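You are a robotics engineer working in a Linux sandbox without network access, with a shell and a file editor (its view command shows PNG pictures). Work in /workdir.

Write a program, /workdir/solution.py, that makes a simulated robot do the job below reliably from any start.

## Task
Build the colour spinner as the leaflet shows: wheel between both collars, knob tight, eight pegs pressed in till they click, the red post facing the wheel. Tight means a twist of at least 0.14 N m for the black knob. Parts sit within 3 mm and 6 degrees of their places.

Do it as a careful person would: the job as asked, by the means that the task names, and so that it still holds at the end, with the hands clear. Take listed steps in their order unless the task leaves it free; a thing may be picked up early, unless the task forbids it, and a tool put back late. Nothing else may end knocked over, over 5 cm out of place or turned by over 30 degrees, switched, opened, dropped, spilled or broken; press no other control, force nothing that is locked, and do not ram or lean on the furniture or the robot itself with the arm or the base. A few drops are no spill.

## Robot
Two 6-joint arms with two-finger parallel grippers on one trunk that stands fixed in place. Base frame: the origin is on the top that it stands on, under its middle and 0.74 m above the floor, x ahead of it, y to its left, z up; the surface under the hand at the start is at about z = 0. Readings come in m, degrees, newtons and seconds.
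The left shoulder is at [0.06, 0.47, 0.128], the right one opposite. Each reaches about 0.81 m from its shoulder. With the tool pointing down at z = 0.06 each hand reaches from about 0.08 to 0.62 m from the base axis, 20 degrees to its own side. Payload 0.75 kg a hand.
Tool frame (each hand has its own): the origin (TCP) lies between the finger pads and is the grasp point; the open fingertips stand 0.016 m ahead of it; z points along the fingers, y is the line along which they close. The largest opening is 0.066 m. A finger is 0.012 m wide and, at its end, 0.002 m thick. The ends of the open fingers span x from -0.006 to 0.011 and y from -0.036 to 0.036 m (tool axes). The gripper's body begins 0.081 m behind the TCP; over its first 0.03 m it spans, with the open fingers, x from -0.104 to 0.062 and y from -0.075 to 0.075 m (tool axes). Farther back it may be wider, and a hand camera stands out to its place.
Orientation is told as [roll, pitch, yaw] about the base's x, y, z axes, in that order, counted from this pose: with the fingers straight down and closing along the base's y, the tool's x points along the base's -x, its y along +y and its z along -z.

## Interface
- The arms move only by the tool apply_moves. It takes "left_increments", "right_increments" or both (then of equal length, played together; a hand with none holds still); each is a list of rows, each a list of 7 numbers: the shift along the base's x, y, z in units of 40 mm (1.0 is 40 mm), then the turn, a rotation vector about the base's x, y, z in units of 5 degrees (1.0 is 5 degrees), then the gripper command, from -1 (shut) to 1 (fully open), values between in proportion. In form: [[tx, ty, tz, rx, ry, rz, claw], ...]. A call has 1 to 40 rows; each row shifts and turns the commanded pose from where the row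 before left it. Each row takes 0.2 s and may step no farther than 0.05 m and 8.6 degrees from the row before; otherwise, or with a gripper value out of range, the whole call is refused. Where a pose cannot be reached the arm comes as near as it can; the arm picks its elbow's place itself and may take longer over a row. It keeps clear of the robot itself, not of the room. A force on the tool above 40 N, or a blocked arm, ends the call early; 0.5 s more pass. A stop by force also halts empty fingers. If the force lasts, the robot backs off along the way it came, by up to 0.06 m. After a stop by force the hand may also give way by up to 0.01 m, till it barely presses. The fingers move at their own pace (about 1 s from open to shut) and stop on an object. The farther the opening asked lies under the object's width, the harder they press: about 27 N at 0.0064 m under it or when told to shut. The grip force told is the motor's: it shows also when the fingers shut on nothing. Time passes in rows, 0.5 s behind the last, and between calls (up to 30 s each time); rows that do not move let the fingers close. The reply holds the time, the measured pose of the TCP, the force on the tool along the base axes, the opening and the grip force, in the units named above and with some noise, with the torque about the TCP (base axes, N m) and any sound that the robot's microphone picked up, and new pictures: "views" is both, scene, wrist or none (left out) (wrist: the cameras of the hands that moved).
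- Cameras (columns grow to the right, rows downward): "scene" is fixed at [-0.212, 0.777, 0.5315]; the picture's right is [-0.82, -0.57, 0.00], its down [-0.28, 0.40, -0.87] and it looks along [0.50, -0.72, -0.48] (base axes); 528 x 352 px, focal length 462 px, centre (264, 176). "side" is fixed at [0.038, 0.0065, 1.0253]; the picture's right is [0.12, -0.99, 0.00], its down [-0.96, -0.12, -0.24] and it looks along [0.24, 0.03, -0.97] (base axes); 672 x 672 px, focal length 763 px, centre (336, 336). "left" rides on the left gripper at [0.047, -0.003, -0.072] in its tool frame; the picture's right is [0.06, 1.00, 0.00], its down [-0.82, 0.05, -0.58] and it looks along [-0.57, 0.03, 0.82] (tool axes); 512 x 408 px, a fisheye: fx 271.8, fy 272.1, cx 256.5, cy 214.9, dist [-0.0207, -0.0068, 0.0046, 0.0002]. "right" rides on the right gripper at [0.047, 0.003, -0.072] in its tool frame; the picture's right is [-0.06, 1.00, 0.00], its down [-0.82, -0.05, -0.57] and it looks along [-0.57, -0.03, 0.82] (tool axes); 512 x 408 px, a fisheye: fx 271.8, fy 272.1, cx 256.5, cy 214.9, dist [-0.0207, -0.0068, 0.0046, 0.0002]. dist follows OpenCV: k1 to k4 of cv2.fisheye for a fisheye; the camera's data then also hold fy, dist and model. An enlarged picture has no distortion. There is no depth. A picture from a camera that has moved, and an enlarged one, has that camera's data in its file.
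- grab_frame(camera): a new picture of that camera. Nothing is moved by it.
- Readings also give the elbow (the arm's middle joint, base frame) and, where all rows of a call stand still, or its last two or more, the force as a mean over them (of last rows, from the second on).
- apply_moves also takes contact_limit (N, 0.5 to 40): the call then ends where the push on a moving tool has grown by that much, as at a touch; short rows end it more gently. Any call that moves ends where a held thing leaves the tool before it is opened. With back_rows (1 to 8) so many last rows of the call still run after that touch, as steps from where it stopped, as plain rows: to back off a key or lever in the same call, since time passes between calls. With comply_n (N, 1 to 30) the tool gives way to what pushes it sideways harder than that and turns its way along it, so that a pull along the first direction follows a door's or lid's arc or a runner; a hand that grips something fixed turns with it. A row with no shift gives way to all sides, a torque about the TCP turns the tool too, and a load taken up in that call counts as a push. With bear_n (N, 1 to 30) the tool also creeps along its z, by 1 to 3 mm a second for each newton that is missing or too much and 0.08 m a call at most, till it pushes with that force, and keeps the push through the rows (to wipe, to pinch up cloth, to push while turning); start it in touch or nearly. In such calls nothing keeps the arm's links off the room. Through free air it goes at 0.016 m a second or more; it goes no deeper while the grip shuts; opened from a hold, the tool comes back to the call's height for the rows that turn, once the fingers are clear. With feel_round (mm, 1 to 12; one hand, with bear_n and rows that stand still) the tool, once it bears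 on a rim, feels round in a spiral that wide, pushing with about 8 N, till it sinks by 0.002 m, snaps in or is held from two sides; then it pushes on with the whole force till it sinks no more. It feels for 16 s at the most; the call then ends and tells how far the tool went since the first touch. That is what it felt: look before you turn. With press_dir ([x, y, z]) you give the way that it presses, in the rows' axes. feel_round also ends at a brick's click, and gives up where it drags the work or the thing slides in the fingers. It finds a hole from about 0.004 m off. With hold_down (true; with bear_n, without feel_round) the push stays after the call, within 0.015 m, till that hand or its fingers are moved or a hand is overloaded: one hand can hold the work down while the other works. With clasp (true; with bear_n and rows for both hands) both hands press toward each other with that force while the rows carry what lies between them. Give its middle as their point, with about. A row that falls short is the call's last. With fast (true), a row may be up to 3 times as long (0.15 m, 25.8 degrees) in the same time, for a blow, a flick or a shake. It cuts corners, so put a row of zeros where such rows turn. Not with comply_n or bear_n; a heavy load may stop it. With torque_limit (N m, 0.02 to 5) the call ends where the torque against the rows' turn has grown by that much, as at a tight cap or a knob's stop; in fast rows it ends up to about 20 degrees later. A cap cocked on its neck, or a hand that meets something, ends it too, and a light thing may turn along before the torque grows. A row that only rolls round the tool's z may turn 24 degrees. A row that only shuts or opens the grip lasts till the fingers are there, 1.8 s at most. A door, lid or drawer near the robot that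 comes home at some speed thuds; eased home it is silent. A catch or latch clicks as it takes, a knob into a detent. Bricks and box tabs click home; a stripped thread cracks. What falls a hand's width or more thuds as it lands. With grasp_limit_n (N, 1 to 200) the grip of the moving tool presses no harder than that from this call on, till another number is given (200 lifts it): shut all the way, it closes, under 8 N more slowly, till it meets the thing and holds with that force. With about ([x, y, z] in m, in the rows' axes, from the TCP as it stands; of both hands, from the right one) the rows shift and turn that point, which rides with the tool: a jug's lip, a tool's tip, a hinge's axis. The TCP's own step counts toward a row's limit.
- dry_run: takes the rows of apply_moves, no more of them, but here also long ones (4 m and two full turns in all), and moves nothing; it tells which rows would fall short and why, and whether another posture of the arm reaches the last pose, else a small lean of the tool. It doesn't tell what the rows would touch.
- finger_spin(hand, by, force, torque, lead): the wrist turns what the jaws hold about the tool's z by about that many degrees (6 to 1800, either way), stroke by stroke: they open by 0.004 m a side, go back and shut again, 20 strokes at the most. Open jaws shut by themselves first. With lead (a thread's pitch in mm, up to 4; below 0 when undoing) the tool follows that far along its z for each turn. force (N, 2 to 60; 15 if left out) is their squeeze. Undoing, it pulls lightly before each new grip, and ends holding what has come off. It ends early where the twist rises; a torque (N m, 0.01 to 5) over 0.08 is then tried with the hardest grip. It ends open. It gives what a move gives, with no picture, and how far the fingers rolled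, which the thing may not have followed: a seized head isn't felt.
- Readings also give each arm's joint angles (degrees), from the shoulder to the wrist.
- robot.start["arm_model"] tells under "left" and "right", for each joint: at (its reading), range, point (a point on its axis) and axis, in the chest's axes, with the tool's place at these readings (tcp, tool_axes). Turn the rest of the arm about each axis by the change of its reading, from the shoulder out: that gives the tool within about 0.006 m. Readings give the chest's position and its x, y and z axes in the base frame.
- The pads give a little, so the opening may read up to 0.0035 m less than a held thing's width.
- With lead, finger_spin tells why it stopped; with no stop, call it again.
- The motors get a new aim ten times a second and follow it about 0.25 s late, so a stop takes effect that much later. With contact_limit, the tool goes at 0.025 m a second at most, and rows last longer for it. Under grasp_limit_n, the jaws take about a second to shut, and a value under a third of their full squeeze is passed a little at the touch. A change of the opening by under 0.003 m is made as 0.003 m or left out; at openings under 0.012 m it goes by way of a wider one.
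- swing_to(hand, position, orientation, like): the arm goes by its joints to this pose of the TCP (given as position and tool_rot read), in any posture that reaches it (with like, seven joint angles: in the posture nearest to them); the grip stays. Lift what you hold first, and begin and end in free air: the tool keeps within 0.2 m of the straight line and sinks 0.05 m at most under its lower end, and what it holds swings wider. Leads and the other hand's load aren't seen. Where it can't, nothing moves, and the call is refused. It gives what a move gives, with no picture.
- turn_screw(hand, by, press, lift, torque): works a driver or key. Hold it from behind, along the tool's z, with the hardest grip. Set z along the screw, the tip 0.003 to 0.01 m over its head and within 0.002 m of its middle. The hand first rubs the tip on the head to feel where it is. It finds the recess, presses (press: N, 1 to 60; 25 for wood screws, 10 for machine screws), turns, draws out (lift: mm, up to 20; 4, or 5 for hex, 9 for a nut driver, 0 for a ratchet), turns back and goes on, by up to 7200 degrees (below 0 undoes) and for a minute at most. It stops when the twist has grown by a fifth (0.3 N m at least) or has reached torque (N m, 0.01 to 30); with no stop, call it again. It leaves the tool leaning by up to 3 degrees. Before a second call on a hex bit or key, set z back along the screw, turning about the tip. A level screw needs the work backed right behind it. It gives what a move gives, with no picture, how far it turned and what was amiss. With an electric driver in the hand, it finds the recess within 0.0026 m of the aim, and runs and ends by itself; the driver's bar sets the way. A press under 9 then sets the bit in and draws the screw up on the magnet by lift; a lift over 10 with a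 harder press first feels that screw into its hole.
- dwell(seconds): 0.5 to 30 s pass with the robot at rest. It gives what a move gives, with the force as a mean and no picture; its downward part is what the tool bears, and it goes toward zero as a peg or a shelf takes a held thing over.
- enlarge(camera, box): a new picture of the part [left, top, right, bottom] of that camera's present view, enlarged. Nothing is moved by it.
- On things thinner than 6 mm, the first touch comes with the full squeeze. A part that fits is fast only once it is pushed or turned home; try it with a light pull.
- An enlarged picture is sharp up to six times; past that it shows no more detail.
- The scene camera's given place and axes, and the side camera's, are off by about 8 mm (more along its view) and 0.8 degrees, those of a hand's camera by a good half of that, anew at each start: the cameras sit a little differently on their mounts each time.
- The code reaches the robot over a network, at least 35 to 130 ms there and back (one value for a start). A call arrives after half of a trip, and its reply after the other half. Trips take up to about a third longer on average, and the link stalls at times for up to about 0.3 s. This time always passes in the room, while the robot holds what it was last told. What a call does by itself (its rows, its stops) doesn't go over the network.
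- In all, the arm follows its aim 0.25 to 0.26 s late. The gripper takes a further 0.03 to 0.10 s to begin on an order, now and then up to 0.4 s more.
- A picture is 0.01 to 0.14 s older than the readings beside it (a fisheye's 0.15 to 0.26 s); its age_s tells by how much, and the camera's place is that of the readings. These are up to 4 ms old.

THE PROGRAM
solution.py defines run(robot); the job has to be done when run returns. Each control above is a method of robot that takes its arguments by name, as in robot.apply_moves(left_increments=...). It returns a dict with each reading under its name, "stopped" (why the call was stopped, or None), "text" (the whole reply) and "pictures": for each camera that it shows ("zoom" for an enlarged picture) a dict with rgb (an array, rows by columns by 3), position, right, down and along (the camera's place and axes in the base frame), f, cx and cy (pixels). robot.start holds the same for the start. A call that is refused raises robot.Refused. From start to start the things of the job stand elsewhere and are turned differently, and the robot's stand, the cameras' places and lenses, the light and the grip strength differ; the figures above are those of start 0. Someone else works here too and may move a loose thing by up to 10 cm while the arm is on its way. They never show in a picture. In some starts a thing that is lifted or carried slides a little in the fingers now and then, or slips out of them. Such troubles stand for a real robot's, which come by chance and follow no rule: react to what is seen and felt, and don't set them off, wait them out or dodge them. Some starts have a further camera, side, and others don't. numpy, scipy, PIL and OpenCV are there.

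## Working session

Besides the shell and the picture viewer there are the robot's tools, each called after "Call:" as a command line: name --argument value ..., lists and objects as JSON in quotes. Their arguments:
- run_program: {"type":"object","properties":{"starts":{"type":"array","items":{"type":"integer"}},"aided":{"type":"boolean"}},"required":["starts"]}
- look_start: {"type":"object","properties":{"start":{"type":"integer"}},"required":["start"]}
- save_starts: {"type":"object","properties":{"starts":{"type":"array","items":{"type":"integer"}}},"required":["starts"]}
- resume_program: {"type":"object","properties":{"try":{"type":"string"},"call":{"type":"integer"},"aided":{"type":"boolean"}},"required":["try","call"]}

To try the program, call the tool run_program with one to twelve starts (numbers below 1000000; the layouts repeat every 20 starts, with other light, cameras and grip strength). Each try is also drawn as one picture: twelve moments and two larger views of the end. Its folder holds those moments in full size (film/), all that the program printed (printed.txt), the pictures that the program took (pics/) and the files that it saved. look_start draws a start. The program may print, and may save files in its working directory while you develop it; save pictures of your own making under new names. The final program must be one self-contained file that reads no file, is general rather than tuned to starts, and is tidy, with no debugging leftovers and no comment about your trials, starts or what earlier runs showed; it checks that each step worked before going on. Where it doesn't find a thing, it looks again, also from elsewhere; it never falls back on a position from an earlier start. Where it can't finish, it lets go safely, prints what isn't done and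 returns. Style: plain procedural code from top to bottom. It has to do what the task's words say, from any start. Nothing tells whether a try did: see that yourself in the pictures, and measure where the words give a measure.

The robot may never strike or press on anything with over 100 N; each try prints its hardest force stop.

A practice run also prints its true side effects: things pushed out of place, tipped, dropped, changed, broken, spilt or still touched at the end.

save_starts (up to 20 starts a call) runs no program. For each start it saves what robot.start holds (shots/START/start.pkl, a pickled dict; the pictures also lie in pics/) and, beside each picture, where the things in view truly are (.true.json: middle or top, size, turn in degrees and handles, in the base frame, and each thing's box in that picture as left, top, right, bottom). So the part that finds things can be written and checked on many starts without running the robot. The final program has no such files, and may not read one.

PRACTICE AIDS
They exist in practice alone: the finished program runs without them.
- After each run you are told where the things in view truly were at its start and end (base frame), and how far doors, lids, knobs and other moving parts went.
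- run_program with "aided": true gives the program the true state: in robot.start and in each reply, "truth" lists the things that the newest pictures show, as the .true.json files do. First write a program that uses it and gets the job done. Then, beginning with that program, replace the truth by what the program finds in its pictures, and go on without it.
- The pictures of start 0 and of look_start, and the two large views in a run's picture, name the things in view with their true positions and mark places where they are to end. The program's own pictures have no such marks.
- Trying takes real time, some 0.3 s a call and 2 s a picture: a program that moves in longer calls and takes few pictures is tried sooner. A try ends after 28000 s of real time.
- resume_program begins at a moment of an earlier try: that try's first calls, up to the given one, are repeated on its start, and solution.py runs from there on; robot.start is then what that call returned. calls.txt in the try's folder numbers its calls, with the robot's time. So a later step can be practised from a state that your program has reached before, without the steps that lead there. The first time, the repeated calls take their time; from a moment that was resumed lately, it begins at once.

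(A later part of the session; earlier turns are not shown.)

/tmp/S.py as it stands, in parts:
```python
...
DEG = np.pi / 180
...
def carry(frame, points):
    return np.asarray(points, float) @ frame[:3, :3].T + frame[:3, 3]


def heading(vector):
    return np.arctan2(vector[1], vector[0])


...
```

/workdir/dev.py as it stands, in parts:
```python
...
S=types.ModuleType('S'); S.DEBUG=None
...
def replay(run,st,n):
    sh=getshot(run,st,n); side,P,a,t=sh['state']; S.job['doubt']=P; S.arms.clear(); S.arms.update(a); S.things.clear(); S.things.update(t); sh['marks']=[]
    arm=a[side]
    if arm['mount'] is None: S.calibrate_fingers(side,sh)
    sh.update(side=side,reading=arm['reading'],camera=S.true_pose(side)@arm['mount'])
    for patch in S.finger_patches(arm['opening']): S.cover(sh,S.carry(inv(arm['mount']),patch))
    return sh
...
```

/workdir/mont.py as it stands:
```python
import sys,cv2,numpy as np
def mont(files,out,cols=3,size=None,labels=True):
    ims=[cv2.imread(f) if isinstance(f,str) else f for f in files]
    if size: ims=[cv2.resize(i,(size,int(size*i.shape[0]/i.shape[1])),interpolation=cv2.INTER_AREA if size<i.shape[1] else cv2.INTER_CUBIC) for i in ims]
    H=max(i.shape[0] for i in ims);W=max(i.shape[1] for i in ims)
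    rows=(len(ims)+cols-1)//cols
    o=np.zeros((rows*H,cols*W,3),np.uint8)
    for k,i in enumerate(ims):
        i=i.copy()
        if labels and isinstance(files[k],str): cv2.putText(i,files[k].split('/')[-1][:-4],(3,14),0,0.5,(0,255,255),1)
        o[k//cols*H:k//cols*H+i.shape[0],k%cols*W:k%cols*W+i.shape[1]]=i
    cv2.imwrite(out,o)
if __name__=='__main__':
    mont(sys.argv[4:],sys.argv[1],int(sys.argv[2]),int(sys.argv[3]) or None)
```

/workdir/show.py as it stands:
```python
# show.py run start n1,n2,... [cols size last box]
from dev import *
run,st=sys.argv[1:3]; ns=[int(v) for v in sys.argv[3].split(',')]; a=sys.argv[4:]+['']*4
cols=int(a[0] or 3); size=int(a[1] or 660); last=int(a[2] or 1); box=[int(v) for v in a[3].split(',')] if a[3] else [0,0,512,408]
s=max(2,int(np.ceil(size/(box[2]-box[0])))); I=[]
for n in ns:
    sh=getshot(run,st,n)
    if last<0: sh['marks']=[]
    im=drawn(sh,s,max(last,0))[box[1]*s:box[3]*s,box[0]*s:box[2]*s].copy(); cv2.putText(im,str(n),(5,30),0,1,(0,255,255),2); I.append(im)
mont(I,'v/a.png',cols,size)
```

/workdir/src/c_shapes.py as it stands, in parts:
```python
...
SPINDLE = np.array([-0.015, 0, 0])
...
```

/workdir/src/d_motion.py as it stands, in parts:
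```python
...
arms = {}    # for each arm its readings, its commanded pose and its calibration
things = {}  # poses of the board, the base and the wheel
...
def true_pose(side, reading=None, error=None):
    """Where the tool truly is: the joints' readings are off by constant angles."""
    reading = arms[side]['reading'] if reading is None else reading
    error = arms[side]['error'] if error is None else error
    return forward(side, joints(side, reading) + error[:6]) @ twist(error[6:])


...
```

```bash
cd /workdir && tail -22 runs/010_start0/log.txt | cut -c1-200; echo; grep -v "^see\|^SHOT\|spot\|  move" runs/010_start9/log.txt | cut -c1-400
```

```text
  move l 104.3 [296.4 149.6 195.4] miss [-2.7 -0.7  1.9] [-0.4 -0.3  0.   0.1  0.2 -0.1] dq [  0.   -3.7 -12.5  -0.   16.2   0. ] F [ 1.3  0.2 -2.3] w 0.0492 0.1 
SHOT 27 left
lost wheel 0.18181818181818182 28
see base 1.00 56 [-0.1  0.2 -0.1] [ 0.  -0.  -0.1] at [298.4 138.9  -0.3] -92.3 err [ 1.   0.  -0.4 -2.   0.1 -5.2]
   TRUTH colour wheel [0.296, 0.154, 0.052] -132.0 0
  move l 106.8 [224.4 400.8 238.2] miss [0.4 0.8 2.2] [ 0.1 -0.1 -0.3  0.2  0.2  0.1] dq [ 30.3 -42.5  33.3  -0.    8.6 -22.7] F [ 1.5 -0.4  1.2] w 0.0492 0.1 
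== collar
  move r 111.2 [ 349.  -133.5  178.4] miss [-0.5  0.4  3.6] [-0.1 -0.3 -0.2  0.3  0.2  0. ] dq [-20.2  -2.4   5.1   0.1  12.3  48.4] F [-2.7 -2.1 -1.2] w 0.0659 0.1 
SHOT 28 right
see board 0.92 150 [-0.1  0.6 -0. ] [0.  0.  0.1] at [ 295.9 -133.7   -1.1] -89.2 err [ 2.   0.2  0.1 -4.6 -3.3  2.7]
   spot collar [ 346.  -103.    12.9] -0 0.85
   spot knob [ 359.4 -218.9   12.8] 22 0.88
   spot peg [ 287.1 -201.7   12.8] -0 1.00
   spot peg [285.  -66.2  12.8] 0 1.00
   spot peg [ 285.7 -111.4   12.8] 0 0.96
   spot peg [ 286.3 -156.7   12.8] -0 0.94
   spot post [344.8 -45.8  12.9] 1 0.82
PLAN collar left lean 0 yaw -123 end -53 -7.88
  move l 115.6 [324.6 -32.6 112.7] miss [ 2.  31.9 68.9] [  1.5 -16.6  19.3   0.2  -2.5  -3.4] dq [ -41.   102.4 -107.9    0.     5.3   82.6] F [-2.2 12.8 -0.4] w 0.0422 0.1 
SHOT 29 left
see board 0.89 182 [0.3 0.8 0.1] [ 0.1 -0.  -0.8] at [ 296.8 -133.9   -1.2] -89.8 err [ 1.   0.1 -0.4 -2.   0.2 -5.3]
   refit collar [ 347.1 -104.6   12.9] 0.00

fingers right [-2.8  0.  -2.7] 1.0
fingers left [-5.9  5.4 -4. ] 0.9895833333333334
== collar
PLAN collar right lean 35 yaw -12 end 65 0.81
   refit collar [ 340.6 -160.9   14.2] 0.86
   refit collar [ 340.7 -160.7   14.6] 0.88
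   pick miss [ 0.5 -0.8  1.4]
   held collar 0.98 [ 0.5 -0.1 -0. ] [-0.1 -0.1 -0. ] in tool [ 5.7 -0.1 19.6] world [ 340.  -163.    44.2] [0.1 0.4]
   held collar 0.96 [-0.2  0.  -0.1] [-0.1 -0.2 -0. ] in tool [ 5.9 -0.1 19.5] world [329.5 124.9  95.9] [ 0.  -0.3]
   hover miss [-0.4 -0.5 -0.4]
   held collar 0.95 [-0. -0. -0.] [-0.   0.1 -0. ] in tool [ 5.9 -0.1 19.5] world [329.7 124.7  97.5] [-0.2  0.1]
   hover miss [-0.  -0.2  0.8]
lowered False
seated [330.6 125.9  24.3] 0.7875
   TRUTH brass collar [0.34, -0.103, 0.02] -90.0 0
   TRUTH brass collar [0.328, 0.13, 0.03] -1.0 0
== wheel
PLAN wheel left lean 0 yaw -13 end -52 1.00
   pick miss [-0.   0.1  0.6]
   held wheel 0.81 [-0.1  0.2  0.5] [-0.1 -0.6  0.2] in tool [ 1.5  0.2 29.6] world [347.8 403.4  37.2] [-0.4  0.2]
   held wheel 0.78 [0.  0.1 0.1] [-0.1  0.2 -0.1] in tool [ 1.5  0.3 29.5] world [331.4 127.2  95.9] [ 0.3 -0.2]
   hover miss [-0.2  1.1 60.6]
   held wheel 0.79 [ 0. -0. -0.] [ 0.  0. -0.] in tool [ 1.5  0.2 29.5] world [331.  126.9  95.5] [0.  0.1]
   hover miss [-0.5  0.8 60.2]
   held wheel 0.80 [-0.  0. -0.] [ 0. -0.  0.] in tool [ 1.5  0.3 29.5] world [331.7 125.7  96.5] [-0. -0.]
   hover miss [ 0.1 -0.4 61.2]
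   watched 0.8202247191011236 [-0.2 -0.6 61.2] [ 0.  -0.3]
   TRUTH colour wheel [0.328, 0.129, 0.112] -135.0 0
   TRUTH spindle base [0.313, 0.132, 0.046] 173.0 0
lowered True
   TRUTH colour wheel [0.328, 0.129, 0.052] -135.0 0
== collar
PLAN collar right lean 30 yaw 97 end 65 0.85
   refit collar [ 341.6 -106.8   14.8] 0.74
lost board 0.46938775510204084 23
   refit collar [ 341.9 -107.4   15. ] 0.82
   pick miss [ 0.3 -0.2  0.3]
   held collar 0.93 [-0.1 -0.1 -0. ] [ 0.1 -0.6 -0. ] in tool [ 6.8 -0.1 21.1] world [ 342.  -107.5   43.9] [ 0.2 -0.2]
   held collar 1.00 [ 0.1  0.1 -0.4] [ 0.2  0.3 -0. ] in tool [ 6.9 -0.1 21.5] world [329.4 125.   96.6] [0.6 0.1]
   hover miss [-1.6 -0.1  0.1]
   held collar 0.95 [ 0.1  0.  -0. ] [ 0.1 -0.  -0. ] in tool [ 6.8 -0.1 21.6] world [331.  124.6  97.6] [ 0.3 -0.3]
   hover miss [ 0.2 -0.3  1.2]
lowered True
seated [330.9 125.5  68. ] 0.7875
   TRUTH brass collar [0.328, 0.13, 0.074] -122.0 0
   TRUTH brass collar [0.328, 0.13, 0.03] -1.0 0
== knob
relay (np.float64(1.0181107702762748), np.float64(0.18000000000000002), np.float64(0.020000000000000018))
PLAN knob right lean 0 yaw 13 end 76 0.98
   refit knob [ 320.7 -228.1   13.9] 0.92
   refit knob [ 320.8 -228.2   14.1] 0.79
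   pick miss [0.9 1.5 0.9]
   held knob 1.00 [ 0.5  0.  -0.1] [-0.   0.1 -0.4] in tool [-2.7 -0.  18.4] world [ 321.6 -226.8   44.4] [0.1 0.2]
[178.9  20.1  -0. ] 0.6458333333333334
STOP stopped in row 17 (right hand): the arm was blocked (upper arm on something outside); the commanded pose is now the measured one the right upper arm leant on something, up to 40 N | hardest press of base, trunk or arm so far: 37 N | stops so far: 1 | stopped in row 17 (right hand): the arm was blocked (upper arm on something outside); the commanded pose is now the measured one
PLAN knob left lean 0 yaw -75 end -52 1.00
   refit knob [178.8  22.   -0.5] 0.81
   refit knob [179.   21.8  -1. ] 0.76
   pick miss [ 0.6 -0.3  0.1]
   held knob 0.93 [-0.4 -0.3 -0.2] [ 0.2  1.  -0. ] in tool [-1.  -0.5 20.4] world [178.9  20.3  28.6] [ 1.  -0.6]
   held knob 0.92 [0.5 0.1 0.5] [-0.1 -0.6 -0.3] in tool [-1.1 -0.  20. ] world [330.4 126.2  95.1] [-0.7  0. ]
   hover miss [-0.9  0.8 -1.3]
   held knob 0.77 [0.2 0.1 0. ] [-0.1 -0.2  0.3] in tool [-1.1  0.2 19.9] world [331.3 125.4  96.7] [0.  0.4]
   hover miss [0.  0.3 0.3]
   held knob 0.88 [-0.1 -0.2  0.1] [ 0.1 -0.1  1.1] in tool [-1.2  0.  19.9] world [331.5 125.3  86.3] [-0.2 -0.3]
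   TRUTH black knob [0.328, 0.13, 0.101] 20.0 0
clock: 267.5
left_position: [0.3304, 0.1345, 0.1004]
left_tool_rot: [-3.4, -1.3, 162.6]
left_contact_force: [-0.8, 0.6, -0.8]
left_mean force: [-0.9, 0.91, -0.74]
left_moment: [-0.05, -0.03, -0.01]
left_grip_width: 0.0457
left_grip_force: 0.1
left_joint angles: [52.1, 19.4, 0.0, 88.4, -2.2, 75.2, -144.8]
left_elbow: [0.1558, 0.347, 0.391]
right_position: [0.2186, -0.3095, 0.2122]
right_tool_rot: [1.3, 1.7, 10.1]
right_contact_force: [0.8, 1.1, 0.9]
right_mean force: [0.82, -0.15, -0.25]
right_moment: [0.0, -0.03, 0.01]
right_grip_width: 0.0464
right_grip_force: 0.1
right_joint angles: [43.6, -24.7, 0.0, 117.3, 2.0, 88.2, 33.4]
right_elbow: [0.0078, -0.5189, 0.4249]
the right upper arm leant on something, up to 11 N
chest position: [-0.0, -0.0, 0.1281]
chest axes: [[1.0, 0.0, 0.0], [0.0, 1.0, -0.0001], [0.0, 0.0001, 1.0]]
hardest press of base, trunk or arm so far: 37 N
stops so far: 1
fingers rolled: 1050.0
strokes: 7
tool [330.7 125.1 101.7]
   TRUTH black knob [0.328, 0.129, 0.098] 55.0 0
   TRUTH spindle base [0.313, 0.131, 0.046] 173.0 0
clock: 330.7
left_position: [0.3282, 0.1381, 0.0831]
left_tool_rot: [2.8, 1.9, -24.9]
left_contact_force: [-0.1, 0.5, -3.6]
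left_mean force: [-0.36, -0.17, -0.54]
left_moment: [-0.43, 0.15, 0.05]
left_grip_width: 0.027
left_grip_force: 15.4
left_joint angles: [51.8, 19.7, 0.0, 91.4, -1.7, 72.0, 27.4]
left_elbow: [0.1571, 0.3461, 0.39]
right_position: [0.2183, -0.3091, 0.2121]
right_tool_rot: [1.2, 1.8, 10.2]
right_contact_force: [0.7, 0.6, 0.3]
right_mean force: [0.84, -0.14, 0.1]
right_moment: [-0.01, -0.01, 0.02]
right_grip_width: 0.0464
right_grip_force: 0.0
right_joint angles: [43.7, -24.7, 0.0, 117.3, 2.0, 88.2, 33.4]
right_elbow: [0.0088, -0.519, 0.425]
the right upper arm leant on something, up to 9 N
chest position: [-0.0, -0.0, 0.1281]
chest axes: [[1.0, 0.0, 0.0], [0.0, 1.0, -0.0001], [0.0, 0.0001, 1.0]]
hardest press of base, trunk or arm so far: 37 N
stops so far: 1
fingers rolled: 730.0
strokes: 5
stopped: the grip shut on nothing
tool [329.3 128.5  84.4]
   TRUTH black knob [0.326, 0.134, 0.096] 49.0 0
   TRUTH spindle base [0.311, 0.136, 0.046] 173.0 0
clock: 393.2
left_position: [0.3294, 0.1385, 0.0776]
left_tool_rot: [-2.8, -1.1, 157.0]
left_contact_force: [-1.3, 1.0, -0.2]
left_mean force: [-0.85, 1.27, -0.4]
left_moment: [-0.04, 0.0, 0.0]
left_grip_width: 0.0392
left_grip_force: 0.0
left_joint angles: [51.8, 19.7, 0.0, 92.5, -2.1, 70.0, -150.5]
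left_elbow: [0.1571, 0.3461, 0.39]
right_position: [0.2179, -0.3086, 0.2118]
right_tool_rot: [1.2, 1.8, 10.3]
right_contact_force: [1.7, 0.1, 0.0]
right_mean force: [0.73, 0.02, -0.03]
right_moment: [0.02, 0.03, -0.01]
right_grip_width: 0.0464
right_grip_force: 0.1
right_joint angles: [43.8, -24.7, 0.0, 117.3, 2.0, 88.2, 33.4]
right_elbow: [0.0089, -0.5189, 0.426]
the right upper arm leant on something, up to 8 N
chest position: [-0.0, -0.0, 0.1281]
chest axes: [[1.0, 0.0, 0.0], [0.0, 1.0, -0.0001], [0.0, 0.0001, 1.0]]
hardest press of base, trunk or arm so far: 37 N
stops so far: 1
fingers rolled: 1020.0
strokes: 5
tool [329.9 129.1  78.9]
   TRUTH black knob [0.326, 0.134, 0.095] -131.0 0
   TRUTH spindle base [0.311, 0.136, 0.046] 173.0 0
seated [329.2 128.7  79.6] 0.5208333333333334
== peg
PLAN peg right lean 20 yaw 95 end 68 0.89
   refit peg [ 280.5 -203.9   14. ] 0.81
   refit peg [ 280.6 -203.8   14.2] 0.92
   pick miss [-2.7  2.6  0.3]
   refit peg [ 280.8 -203.8   14.1] 0.90
   pick miss [0.1 1.  0.5]
   held peg 0.88 [-0.2 -0.3  0.5] [-0.   0.7 -0. ] in tool [ 7.4 -0.3 23.1] world [ 280.5 -203.9   44.5] [-0.3  0.7]
   held peg 1.00 [-0.4  0.1  0. ] [-0.  -0.2 -0. ] in tool [ 7.8 -0.2 22.9] world [296.8  81.7  62.9] [-1.1 -0.3]
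   hover miss [16.2  1.3  3.9]
   held peg 0.91 [ 0.1 -0.1  0. ] [-0.2 -0.3 -0. ] in tool [ 7.7 -0.3 22.9] world [289.3  85.1  65.1] [-0.9 -1.3]
   hover miss [8.7 4.6 6. ]
   held peg 0.81 [-0.1  0.   0.1] [-0.1 -0.4 -0. ] in tool [ 7.8 -0.3 22.8] world [283.1  83.8  63. ] [-0.6 -1. ]
   hover miss [2.5 3.3 3.9]
   held peg 0.81 [ 0.4  0.1 -0.8] [ 0.1 -0.6 -0. ] in tool [ 7.6 -0.2 23.6] world [282.6  80.6  57.6] [-0.1 -0.9]
   hover miss [ 2.2 -0.  -1.5]
   held peg 0.81 [-0.4 -0.1  0.9] [-0.1  0.1 -0. ] in tool [ 7.8 -0.3 22.7] world [280.8  81.6  63.2] [-0.2 -0.2]
   hover miss [0.4 1.  4.2]
   held peg 0.66 [-0.6  0.1  0.2] [-0.   1.4  0. ] in tool [ 8.2 -0.2 22.3] world [279.7  80.5  61.6] [0.3 1.3]
   hover miss [-0.7 -0.1  2.5]
turn -24.12383516095963
seated [264.8 103.9  45.9] 0.0
   TRUTH colour wheel [0.325, 0.134, 0.052] 28.0 0
   TRUTH wheel tray [0.341, 0.408, 0.007] -96.0 0
== peg
PLAN peg right lean 20 yaw 85 end 66 0.91
   refit peg [ 280.3 -159.1   14.1] 0.83
   refit peg [ 280.2 -159.    14.1] 0.88
   pick miss [7.3 5.2 1.5]
   refit peg [ 280.4 -158.8   14.1] 0.96
   pick miss [ 4.2  2.5 -0. ]
   refit peg [ 280.6 -158.7   14.2] 0.98
   pick miss [1.9 0.9 1.6]
   held peg 0.93 [-0.3 -0.1  0.2] [-0.   0.1  0. ] in tool [ 5.  -0.1 22.2] world [ 279.4 -158.7   43.8] [0.1 0.2]
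   held peg 0.97 [-0.6 -0.1  0.3] [-0.2  0.1  0. ] in tool [ 5.5 -0.1 21.8] world [311.3  66.6  61.8] [-1.   0.3]
lost wheel 0.3974358974358974 31
```

View /workdir/runs/010_start9/film.png

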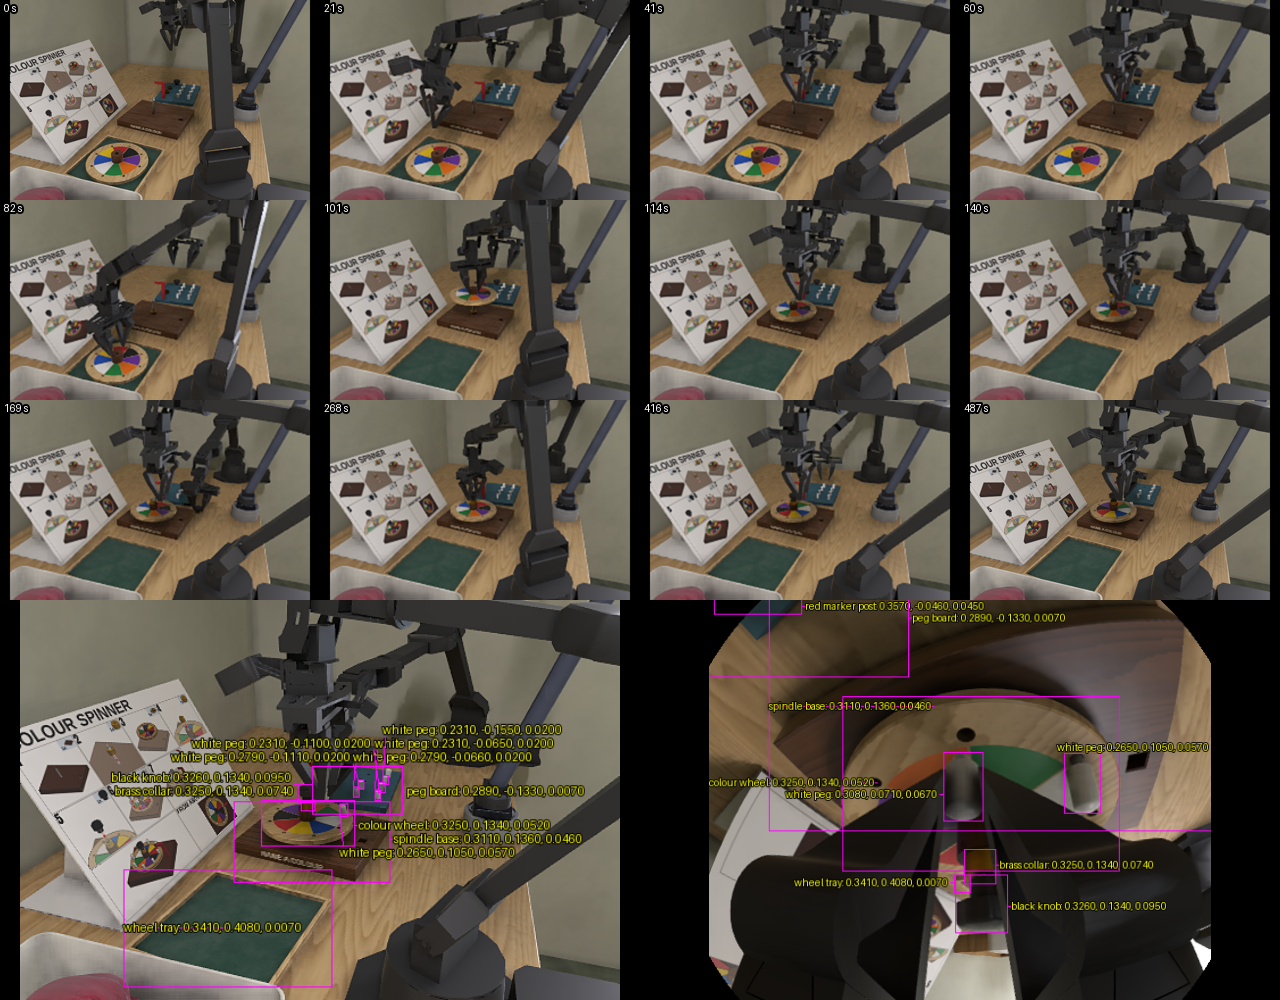

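```bash
cd /workdir && grep -n "move r" runs/010_start9/log.txt | awk -F'F \\[' '{print $1, "F [" $2}' | sed -n '18,60p' | cut -c1-230; python3 show.py 10 0 24,25,26,27 2 800 1
```

```text
129:  move r 118.7 [ 345.5 -135.5  178.8] miss [0.8 0.9 2.8] [-0.1  0.  -0.5  0.2  0.3 -0.3] dq [-16.3  -0.2   1.7   0.4  13.7  49.7]  F [-1.1 -2.4 -1.2] w 0.0659 0.1 
140:  move r 125.5 [ 340.6 -112.4   51.7] miss [-0.9 -1.2 -2.4] [ 0.   0.1  0.3 -0.1 -0.1 -0. ] dq [  -7.8    1.1   29.2   35.8  -42.  -128.9]  F [0.5 0.  0.2] w 0.0421 0.1 
144:  move r 127.9 [ 342.7 -112.    36.9] miss [ 0.5 -0.6 -0.2] [-0.1  0.   0.   0.2  0.  -0.2] dq [-0.1  1.8  0.7  2.  -2.1 -2.5]  F [0.6 0.  1.7] w 0.0421 0.0 
149:  move r 129.9 [ 342.5 -112.1   36.7] miss [-0.2 -0.1 -0.2] [ 0.  -0.   0.  -0.1 -0.   0.5] dq [0. 0. 0. 0. 0. 0.]  F [-0.9  0.5  5. ] w 0.0227 33.1 
150:  move r 132.6 [ 342.6 -112.    65.6] miss [ 0.   0.1 -1.1] [ 0.1  0.2 -0.2 -0.5  0.1  0.5] dq [-0.  -3.2 -1.8 -3.2  4.1  4.4]  F [ 0.7 -0.2 -2.2] w 0.0227 33.4 
153:  move r 137.6 [327.6 120.8 118.7] miss [-2.  -0.6  0.5] [ 0.  -0.4  0.7  0.4 -0.2 -0.3] dq [ 24.   28.4 -59.3 -34.3  13.6  77.2]  F [ 0.  -0.4  0.1] w 0.0227 32.9 
158:  move r 140.0 [329.1 120.2 119.8] miss [ 0.  -0.6  1.2] [-0.1 -0.3  0.4  0.3 -0.3 -0.1] dq [ 0.1 -0.1  0.3 -0.7 -0.6  0.4]  F [-1.1  0.4  1.5] w 0.0227 32.8 
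163:  move r 142.0 [329.1 121.3  93.9] miss [ 0.4  0.6 -0.7] [-0.   0.2 -0.1 -0.  -0.1  0. ] dq [ 0.2  0.8  3.3 -0.5 -3.9  0.2]  F [-0.4  0.1  1.5] w 0.0227 33.2 
164:  move r 142.8 [329.  121.1  90.3] miss [ 0.3  0.5 -0.3] [ 0.   0.   0.1 -0.1 -0.3  0.1] dq [ 0.  -0.   0.7  0.  -0.5 -0. ]  F [0.4 0.2 2.8] w 0.0227 32.8 
166:  move r 144.5 [328.8 119.8  88. ] miss [-0.2 -1.3 -2.4] [-0.   0.2 -0.1 -0.1  0.5  0.1] dq [0. 0. 0. 0. 0. 0.]  F [-1.3 -2.6 -0.1] w 0.0407 0.0 
167:  move r 147.1 [328.  121.  137.8] miss [-0.9  1.2 -0.1] [ 0.1  0.2 -0.4  0.1  0.2  0. ] dq [ 0.  -0.7 -8.3  0.   9.  -0.1]  F [-2.  -5.7 -0.7] w 0.0407 0.2 
174:  move r 150.4 [ 347.9 -136.4  175. ] miss [ 2.8  0.2 -1.2] [-0.2  0.3 -0.2 -0.2 -0.2  0.2] dq [-16.3 -28.3  35.1   0.5  22.4  49. ]  F [2.4 3.8 0.3] w 0.0655 0.1 
185:  move r 154.2 [ 321.2 -228.2   70.5] miss [ 0.4 -0.6  1.4] [-0.1 -0.3  0.   0.   0.  -0.4] dq [ -6.4  -9.2  34.4   0.2 -25.1 -19.7]  F [-0.5  0.4  1.3] w 0.0486 0.1 
189:  move r 157.6 [ 319.4 -227.    34.2] miss [-1.3  1.  -0.7] [ 0.2 -0.1  0.4  0.1 -0.6 -0.2] dq [ 0.1  3.8  2.7 -0.  -6.3 -3.3]  F [0.6 0.6 0.7] w 0.0486 0.1 
194:  move r 159.7 [ 318.4 -227.9   32.4] miss [-1.1 -0.9 -1.8] [ 0.1  0.3 -0.1 -0.1  0.3  0.3] dq [0. 0. 0. 0. 0. 0.]  F [-1.  -0.5  1.8] w 0.0284 32.7 
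195:  move r 162.4 [ 319.1 -227.4   62.9] miss [0.6 0.6 0.5] [ 0.   0.1 -0.3 -0.1  0.2 -0. ] dq [-0.  -3.2 -2.3 -0.   5.5  0. ]  F [ 0.5  0.1 -1.7] w 0.0284 32.8 
198:  move r 167.7 [179.4  15.8  26.6] miss [ 0.1 -1.6  0.1] [ 0.1 -0.2  0.3 -0.4  0.1  0.4] dq [ 33.2  28.  -37.5  -0.2   9.2 -26. ]  F [ 1.2  0.3 -0.1] w 0.0284 33.2 
199:  move r 168.9 [178.6  17.6  18.4] miss [-0.7  0.2 -0.1] [ 0.1  0.1 -0.1  0.   0.1  0.1] dq [-0.1  0.8  0.2  0.4 -1.2 -0.4]  F [-1.   0.3  1.1] w 0.0284 33.2 
200:  move r 170.5 [179.2  17.6  17.5] miss [ 0.7 -0.  -0.8] [-0.2  0.1  0.   0.2 -0.1 -0.1] dq [0. 0. 0. 0. 0. 0.]  F [ 0.1 -1.6  0.1] w 0.0464 0.0 
201:  move r 173.0 [179.7  17.5  67.3] miss [ 0.5 -0.1 -0.1] [-0.2  0.2 -0.4  0.3  0.4 -0.3] dq [ 0.  -3.4 -4.  -0.   7.4  0. ]  F [ 0.  -0.2 -1.5] w 0.0464 0.0 
330:  move r 405.2 [257.1  -0.5 190.3] miss [-6.8 17.9  4.6] [ 1.4  1.9 -3.5  0.3  0.3 -2. ] dq [ 21.6  41.6 -40.6   0.2 -17.3 -32.1]  F [-1.6 -3.6 -1.6] w 0.0655 0.0 the right upper arm leant on something, up to 6 N | hardest pre
334:  move r 409.4 [ 340.4 -125.6  178.9] miss [-4.   9.9  2.7] [ 1.4  0.4 -1.1 -0.5 -0.2  0. ] dq [-17.6  -2.9   5.5  -0.   13.6  51.5]  F [-1.1 -0.8 -0.1] w 0.0655 0.1 hardest press of base, trunk or arm so far: 37 N | stops so 
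343:  move r 415.8 [ 275.7 -199.9   64.9] miss [-4.1  5.8  2.5] [ 0.9 -0.2 -0.   1.  -0.2 -0.9] dq [  -9.9  -16.7   49.2   23.4  -41.1 -119.3]  F [-0.4 -1.   1.8] w 0.0306 0.1 hardest press of base, trunk or arm so far: 37 N | sto
347:  move r 418.4 [ 277.9 -203.2   40.2] miss [-2.7  2.5  0.8] [ 0.5 -0.1 -0.   0.4  0.1 -0.3] dq [-1.   3.3  1.7  1.3 -4.2 -2.1]  F [ 1.7 -0.4  0.7] w 0.0306 0.0 hardest press of base, trunk or arm so far: 37 N | stops so far: 1
352:  move r 421.4 [ 279.9 -205.6   39. ] miss [-0.9 -0.1 -0.6] [-0.   0.1  0.1  0.2  0.1 -0. ] dq [-0.5  0.1 -0.  -0.4 -0.1  0.3]  F [ 0.8 -0.9  1. ] w 0.0306 0.2 hardest press of base, trunk or arm so far: 37 N | stops so far: 1
357:  move r 423.5 [ 279.1 -205.2   38.8] miss [-0.8  0.4 -0.2] [ 0.1 -0.   0.2  0.4 -0.1 -0.7] dq [0. 0. 0. 0. 0. 0.]  F [1.  0.2 2.9] w 0.0115 33.4 hardest press of base, trunk or arm so far: 37 N | stops so far: 1
358:  move r 426.3 [ 280.3 -205.    68.8] miss [ 1.2  0.2 -0. ] [ 0.   0.1 -0.1 -0.3 -0.2  0.4] dq [ 0.  -3.9 -2.4 -2.8  5.7  3.8]  F [ 0.3 -0.6 -1.1] w 0.0115 33.3 hardest press of base, trunk or arm so far: 37 N | stops so far: 
361:  move r 431.5 [295.9  80.9  87.1] miss [15.8  1.3  3.9] [-1.2  1.1 -2.6 -0.5  1.  -1.1] dq [ 27.1  37.8 -61.  -22.6  12.   69.1]  F [-0.4  1.3  1.5] w 0.0115 33.4 hardest press of base, trunk or arm so far: 37 N | stops so fa
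366:  move r 434.1 [288.6  83.9  89.2] miss [8.5 4.2 6.1] [-0.6  0.5 -1.8  0.1  0.  -0.7] dq [ 1.2 -1.   2.3  0.5 -0.7  1.1]  F [0.4 0.6 1.2] w 0.0115 33.3 hardest press of base, trunk or arm so far: 37 N | stops so far: 1
371:  move r 436.5 [282.6  83.   87. ] miss [2.4 3.1 3.8] [-0.1  0.2 -1.  -0.1  0.1 -0. ] dq [ 0.5 -0.3  1.2  0.2  0.6  0.6]  F [0.4 0.8 0.9] w 0.0115 33.0 hardest press of base, trunk or arm so far: 37 N | stops so far: 1
376:  move r 438.9 [282.4  79.5  82.4] miss [ 2.1 -0.6 -0.7] [-0.3 -0.1  0.5  0.4 -0.6 -0.4] dq [ 0.   0.1  0.2  0.2  0.7 -0.1]  F [0.3 0.7 1.2] w 0.0115 33.3 hardest press of base, trunk or arm so far: 37 N | stops so far: 1
381:  move r 441.4 [280.6  81.3  87.2] miss [0.3 1.3 3.3] [ 0.1 -0.  -0.5 -0.2  0.3  0.4] dq [ 0.3  0.5 -1.3 -0.5  1.7  0.5]  F [-0.8  0.7  1.3] w 0.0115 33.3 hardest press of base, trunk or arm so far: 37 N | stops so far: 1
386:  move r 443.6 [279.8  80.8  85.3] miss [-0.5  0.4  2.2] [ 0.1 -0.1 -0.3 -0.3  0.3  0.3] dq [-0.1  0.1  0.5  0.3 -0.4 -0.4]  F [0.1 0.1 1.9] w 0.0115 33.0 hardest press of base, trunk or arm so far: 37 N | stops so far: 1
391:  move r 445.3 [279.9  79.7  76.4] miss [-0.4 -0.7  2.6] [ 0.  -0.4  0.3 -0.1 -0.   0. ] dq [-0.1 -0.4  3.3  0.3 -4.2 -0.4]  F [1.1 3.6 2.2] w 0.0115 33.8 hardest press of base, trunk or arm so far: 37 N | stops so far: 1
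392:  move r 446.3 [279.4  80.3  74.1] miss [-1.  -0.1  4.3] [ 0.  -0.6  0.4  0.2 -0.2 -0.3] dq [-0.   0.6  0.1  0.1 -0.6 -0. ]  F [-1.  -0.5  9.2] w 0.0115 32.8 hardest press of base, trunk or arm so far: 37 N | stops so far: 1
393:  move r 447.2 [279.1  80.7  74.1] miss [-1.3  0.3  7.3] [ 0.1 -0.8  0.1  0.1  0.1 -0.1] dq [-0.   0.8 -0.1 -0.2 -0.2  0.3]  F [-4.7 -7.9  7.1] w 0.0115 33.0 hardest press of base, trunk or arm so far: 37 N | stops so far: 1
394:  move r 448.4 [278.4  81.3  72.8] miss [-1.9  0.8  9. ] [ 0.2 -1.1  0.3  0.1 -0.1 -0.1] dq [-0.1  1.   0.1 -0.1 -0.6  0.1]  F [-2.9 -3.5 11. ] w 0.0115 33.2 hardest press of base, trunk or arm so far: 37 N | stops so far: 1
395:  move r 449.7 [278.1  82.5  72.3] miss [-2.3  2.1 11.5] [ 0.3 -1.  -0.2 -0.1  0.2  0.2] dq [-0.2  1.2 -0.1 -0.1 -0.3  0. ]  F [-4.6 -8.3  8.3] w 0.0115 32.8 hardest press of base, trunk or arm so far: 37 N | stops so far: 1
396:  move r 450.7 [278.8  81.9  72.9] miss [-1.6  1.5  3.1] [ 0.2 -0.3  0.1 -0.1 -0.3 -0.2] dq [-0.3  0.5 -0.7  0.1  1.1 -0.2]  F [-0.1 -2.7  2. ] w 0.0115 33.1 hardest press of base, trunk or arm so far: 37 N | stops so far: 1
397:  move r 452.3 [280.2  80.7  72. ] miss [ 1.4 -1.2 -0.9] [-0.2  0.1 -0.1  0.2  0.3 -0.1] dq [0. 0. 0. 0. 0. 0.]  F [-1.8 -3.3  1.1] w 0.0173 0.1 hardest press of base, trunk or arm so far: 37 N | stops so far: 1
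399:  move r 454.4 [267.3 104.5  72.1] miss [ 2.7 -0.2  0.3] [-0.2  0.1 -0.1 -0.3 -0.1  0.1] dq [ 2.5  4.2 -7.6 -1.2  3.7  3.2]  F [-1.4 -4.9  1. ] w 0.0176 0.4 hardest press of base, trunk or arm so far: 37 N | stops so far: 1
400:  move r 456.0 [266.3 105.7  72.2] miss [-1.1  1.2  0.1] [ 0.2  0.3 -0.7 -0.1  0.6  0. ] dq [0. 0. 0. 0. 0. 0.]  F [-1.6 -5.2  0.2] w 0.0356 0.0 hardest press of base, trunk or arm so far: 37 N | stops so far: 1
401:  move r 458.5 [266.6 107.6 119.7] miss [ 0.2  1.9 -2.6] [ 0.1  1.  -1.3 -0.   0.8  0.1] dq [ 0.  -1.3 -7.2  0.1  8.5 -0.1]  F [ 0.2 -0.2 -1.5] w 0.0356 0.1 hardest press of base, trunk or arm so far: 37 N | stops so far: 1
```

View /workdir/v/a.png

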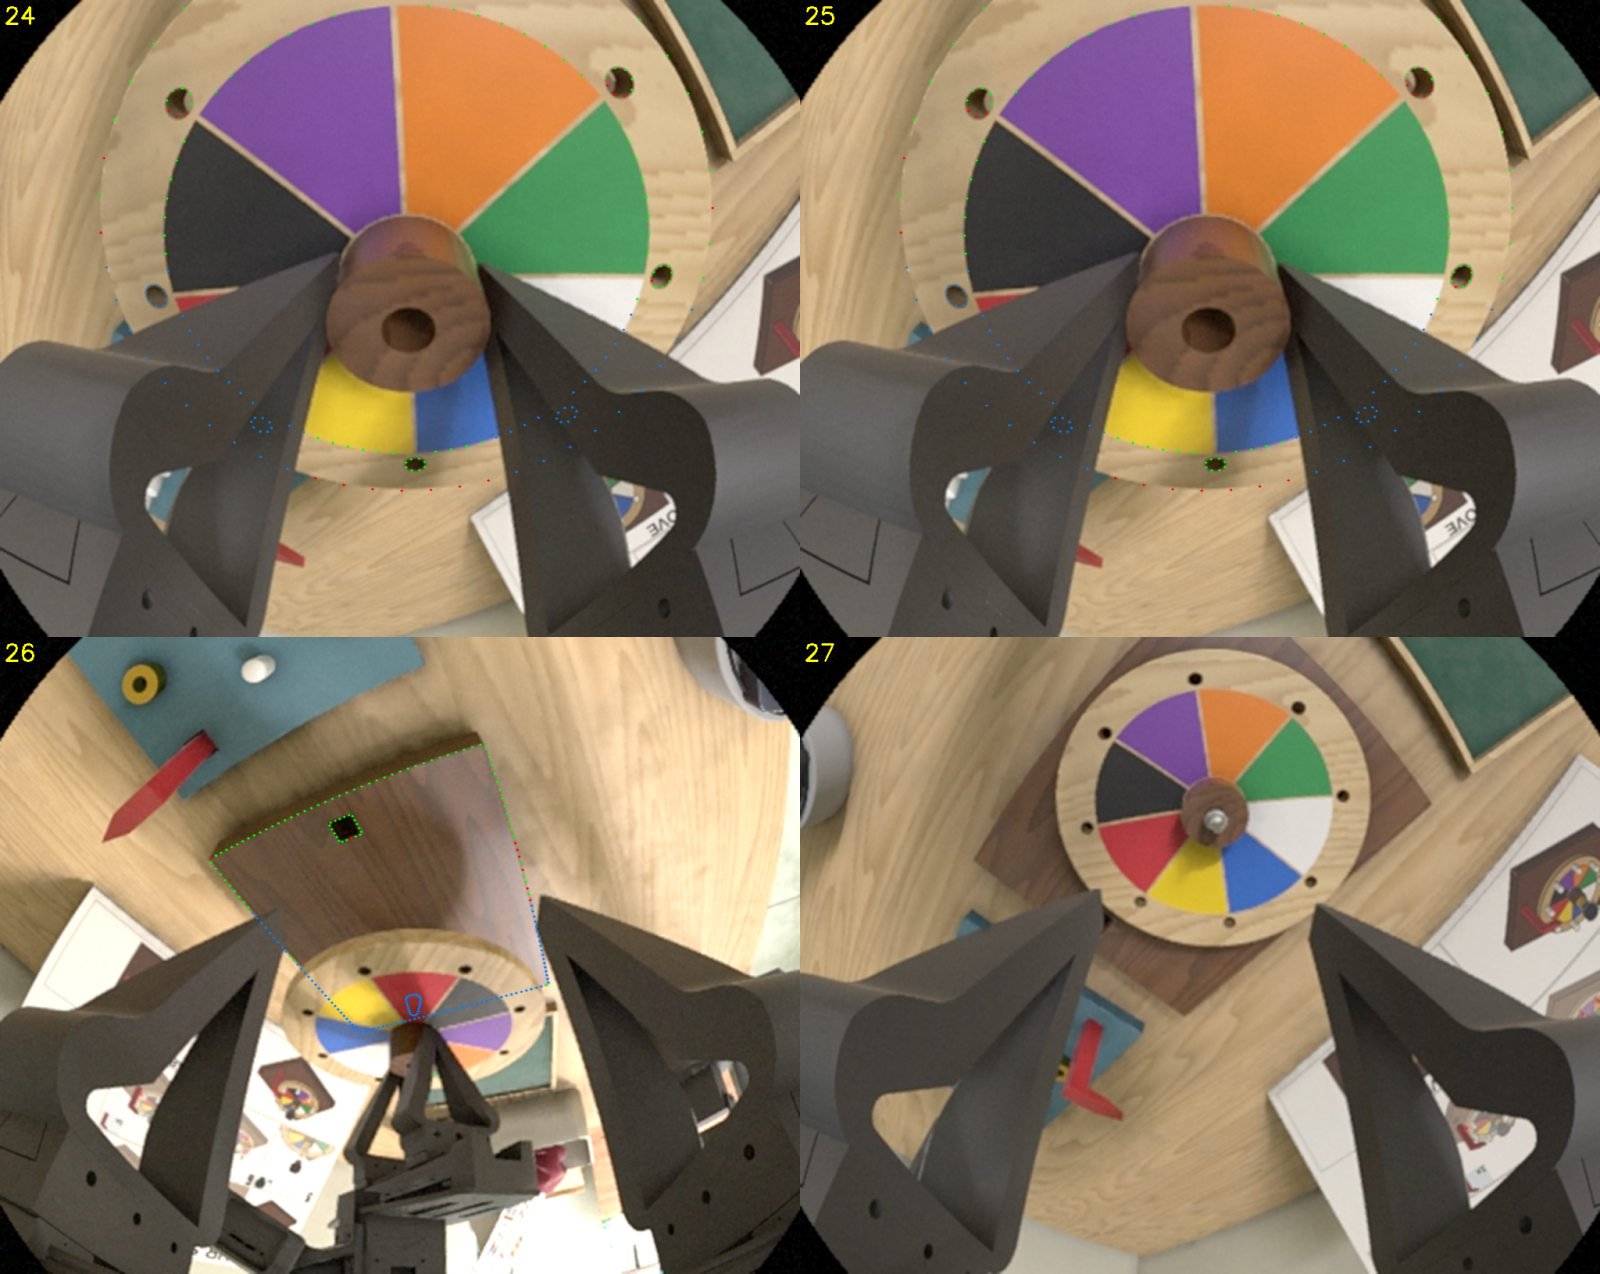

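```bash
cd /workdir && cat > t19.py <<'EOF'
from dev import *
sh=replay(10,0,27); print(S.things['wheel'][:3,3], heading(S.things['wheel'][:,0])/DEG, carry(S.things['base'],SPINDLE))
sh=replay(10,0,25); print(S.arms['left']['held']['pose'], S.true_pose('left'))
EOF
python3 t19.py; grep -n "== wheel" -A45 runs/010_start0/log.txt | cut -c1-210 | tail -32; ls runs/010_start9/shot* | tail -1; head -3 runs/010_start9/calls.txt | cut -c1-200
```

```text
[0.3  0.15 0.08] -46.3577953844827 [ 0.3   0.15 -0.  ]
[[-0.99  0.11  0.02  0.  ]
 [ 0.11  0.99 -0.    0.  ]
 [-0.02 -0.   -1.    0.03]
 [ 0.    0.    0.    1.  ]] [[-0.6   0.8  -0.01  0.3 ]
 [ 0.8   0.6   0.01  0.15]
 [ 0.01  0.   -1.    0.13]
 [ 0.    0.    0.    1.  ]]
93-   pick miss [ 0.5 -0.8  0.5]
94-  move l 83.5 [324.2 406.5  36.7] miss [ 0.1 -0.2 -0.5] [ 0.1  0.   0.1 -0.1 -0.2  0.3] dq [0. 0. 0. 0. 0. 0.] F [0.2 0.4 2.9] w 0.0314 27.1 
95-  move l 86.3 [323.5 406.8  67.4] miss [-0.7  0.4  0.7] [-0.  -0.1 -0.   0.1  0.3  0.1] dq [ 0.  -4.  -2.7 -0.   6.6  0.1] F [-0.2  0.2 -4.2] w 0.0314 27.4 
96-SHOT 22 left
97-   held wheel 0.83 [0.  0.1 0.3] [-0.1 -0.7  0.1] in tool [ 1.7  0.1 30.2] world [321.9 407.5  37.2] [-0.6  0.1]
98-  move l 91.1 [299.2 151.6 126.5] miss [-0.8 -0.8 -0.4] [-0.1  0.1 -0.  -0.   0.  -0.3] dq [-39.4  17.6 -34.7  -0.1  17.6  -0.8] F [ 0.3  0.1 -0.1] w 0.0314 27.2 
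99-SHOT 23 left
100-   held wheel 0.82 [-0. -0. -0.] [ 0.1 -0.1  0.1] in tool [ 1.7  0.1 30.2] world [298.1 153.4  96.3] [-0.1  0. ]
101-   hover miss [-0.9 -0.8 60.6]
102-  move l 93.5 [299.7 152.6 126.4] miss [-0.6  0.2 -0.6] [ 0.1 -0.2  0.3 -0.3 -0.3  0.1] dq [ 0.2  0.  -0.1 -0.1  0.2  0.4] F [ 0.   0.5 -0.3] w 0.0314 27.3 
103-SHOT 24 left
104-   held wheel 0.82 [-0. -0. -0.] [ 0.1 -0.1  0. ] in tool [ 1.7  0.1 30.2] world [298.3 154.1  96.2] [0.  0.3]
105-   hover miss [-0.6  0.  60.4]
106-  move l 96.0 [300.6 153.3 126.4] miss [ 0.3  0.9 -0.5] [ 0.  -0.1  0.2  0.2 -0.2  0. ] dq [-0.   0.2 -0.4  0.2  0.4 -0. ] F [-0.6 -0.9 -1. ] w 0.0314 26.4 
107-SHOT 25 left
108-   held wheel 0.83 [-0.  0. -0.] [-0. -0.  0.] in tool [ 1.7  0.1 30.3] world [299.4 155.1  96.2] [-0.1 -0. ]
109-   hover miss [ 0.4  0.9 60.5]
110-  move r 97.2 [238.8   4.8 188.3] miss [-0.1 -0.   0.1] [ 0.  -0.1  0.1  0.  -0.1  0. ] dq [0. 0. 0. 0. 0. 0.] F [ 0.4  0.9 -0.5] w 0.0659 0.1 
111-SHOT 26 right
112-see base 0.91 86 [ 0.4 -0.2 -0. ] [-0.   0.   0.1] at [298.2 138.8  -0.3] -92.2 err [ 2.   0.2  0.2 -4.6 -3.3  2.7]
113-   watched 0.8202247191011236 [ 0.6  0.4 60.9] [ 0.5 -0.5]
114-   TRUTH colour wheel [0.296, 0.155, 0.112] -137.0 0
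115-   TRUTH wheel tray [0.321, 0.407, 0.007] -99.0 0
116-   TRUTH spindle base [0.295, 0.139, 0.046] -93.0 0
117-  move l 99.1 [301.  148.6 109.7] miss [ 0.9 -3.5  6.7] [-0.2 -0.6 -0.6 -0.   0.  -0.4] dq [-0.1  1.6  2.4 -0.1 -4.  -0.1] F [ 0.9 -0.6 10.9] w 0.0311 27.2 
118-lowered False
119-  move l 100.7 [299.1 150.3 103.5] miss [-1.9  1.8 -6.2] [-0.1  0.6  0.5 -0.  -0.  -0.1] dq [0. 0. 0. 0. 0. 0.] F [0.5 0.3 0.5] w 0.0492 0.1 
120-  move l 104.3 [296.4 149.6 195.4] miss [-2.7 -0.7  1.9] [-0.4 -0.3  0.   0.1  0.2 -0.1] dq [  0.   -3.7 -12.5  -0.   16.2   0. ] F [ 1.3  0.2 -2.3] w 0.0492 0.1 
121-SHOT 27 left
122-lost wheel 0.18181818181818182 28
123-see base 1.00 56 [-0.1  0.2 -0.1] [ 0.  -0.  -0.1] at [298.4 138.9  -0.3] -92.3 err [ 1.   0.  -0.4 -2.   0.1 -5.2]
124-   TRUTH colour wheel [0.296, 0.154, 0.052] -132.0 0
runs/010_start9/shot066.pkl
1 0.8 s swing_to
2 1.6 s swing_to
3 3.6 s apply_moves
```

```bash
cd /workdir && for s in 0 9; do grep -n "lowered" -B3 runs/010_start$s/log.txt | cut -c1-180; done
```

```text
68-see base 0.80 74 [-0.1  0.2  0.1] [-0.1 -0.   0.1] at [298.4 139.3   0. ] -92.2 err [ 2.   0.2  0.2 -4.6 -3.3  2.6]
69-   hover miss [ 0.3 -0.8 -3.3]
70-  move r 64.2 [295.8 146.4 101.9] miss [-0.   0.4  7.4] [-0.1 -0.5 -0.4  0.2  0.5 -0.3] dq [ 0.   0.8  2.6  0.  -3.6 -0.1] F [-1.8 -2.9  5.3] w 0.0215 27.1 
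71:lowered False
--
115-   TRUTH wheel tray [0.321, 0.407, 0.007] -99.0 0
116-   TRUTH spindle base [0.295, 0.139, 0.046] -93.0 0
117-  move l 99.1 [301.  148.6 109.7] miss [ 0.9 -3.5  6.7] [-0.2 -0.6 -0.6 -0.   0.  -0.4] dq [-0.1  1.6  2.4 -0.1 -4.  -0.1] F [ 0.9 -0.6 10.9] w 0.0311 27.2 
118:lowered False
69-   hover miss [-0.  -0.2  0.8]
70-  move r 64.1 [327.  119.6  92.3] miss [-0.1  0.3  0.3] [ 0.   0.1 -0.2 -0.   0.2 -0.2] dq [-0.1  1.1  2.9  0.2 -4.   0. ] F [-0.1  0.7  1.8] w 0.0212 32.8 
71-  move r 67.3 [328.2 120.1  49.4] miss [1.1 0.9 5.5] [-0.1 -0.2 -0.7  0.5  0.8 -0.1] dq [-0.   2.9  4.2  0.  -7.2  0.2] F [-3.2 -5.6  4.9] w 0.0212 33.3 
72:lowered False
--
117-  move l 103.2 [331.9 124.4 101.8] miss [-0.8  0.2  0.1] [-0.1 -0.1  0.2  0.1 -0.  -0.1] dq [ 0.   1.1  3.  -0.  -4.2  0. ] F [ 0.5  0.6 -0.4] w 0.0313 33.1 
118-  move l 104.8 [332.1 124.1  84.9] miss [-0.6 -0.1  0.1] [-0.1 -0.1  0.2 -0.  -0.1 -0.2] dq [ 0.1  1.2  1.6 -0.1 -2.8  0.1] F [-0.5 -0.8 -0.2] w 0.0313 32.3 
119-  move l 106.3 [332.4 124.3  65.5] miss [-0.3  0.  -0.3] [ 0.  -0.1  0.2 -0.1 -0.2 -0.1] dq [ 0.1  1.5  1.6  0.  -3.   0.2] F [ 0.   0.  -0.7] w 0.0313 32.7 
120:lowered True
--
162-   hover miss [ 0.2 -0.3  1.2]
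163-  move r 142.0 [329.1 121.3  93.9] miss [ 0.4  0.6 -0.7] [-0.   0.2 -0.1 -0.  -0.1  0. ] dq [ 0.2  0.8  3.3 -0.5 -3.9  0.2] F [-0.4  0.1  1.5] w 0.0227 33.2 
164-  move r 142.8 [329.  121.1  90.3] miss [ 0.3  0.5 -0.3] [ 0.   0.   0.1 -0.1 -0.3  0.1] dq [ 0.  -0.   0.7  0.  -0.5 -0. ] F [0.4 0.2 2.8] w 0.0227 32.8 
165:lowered True
```

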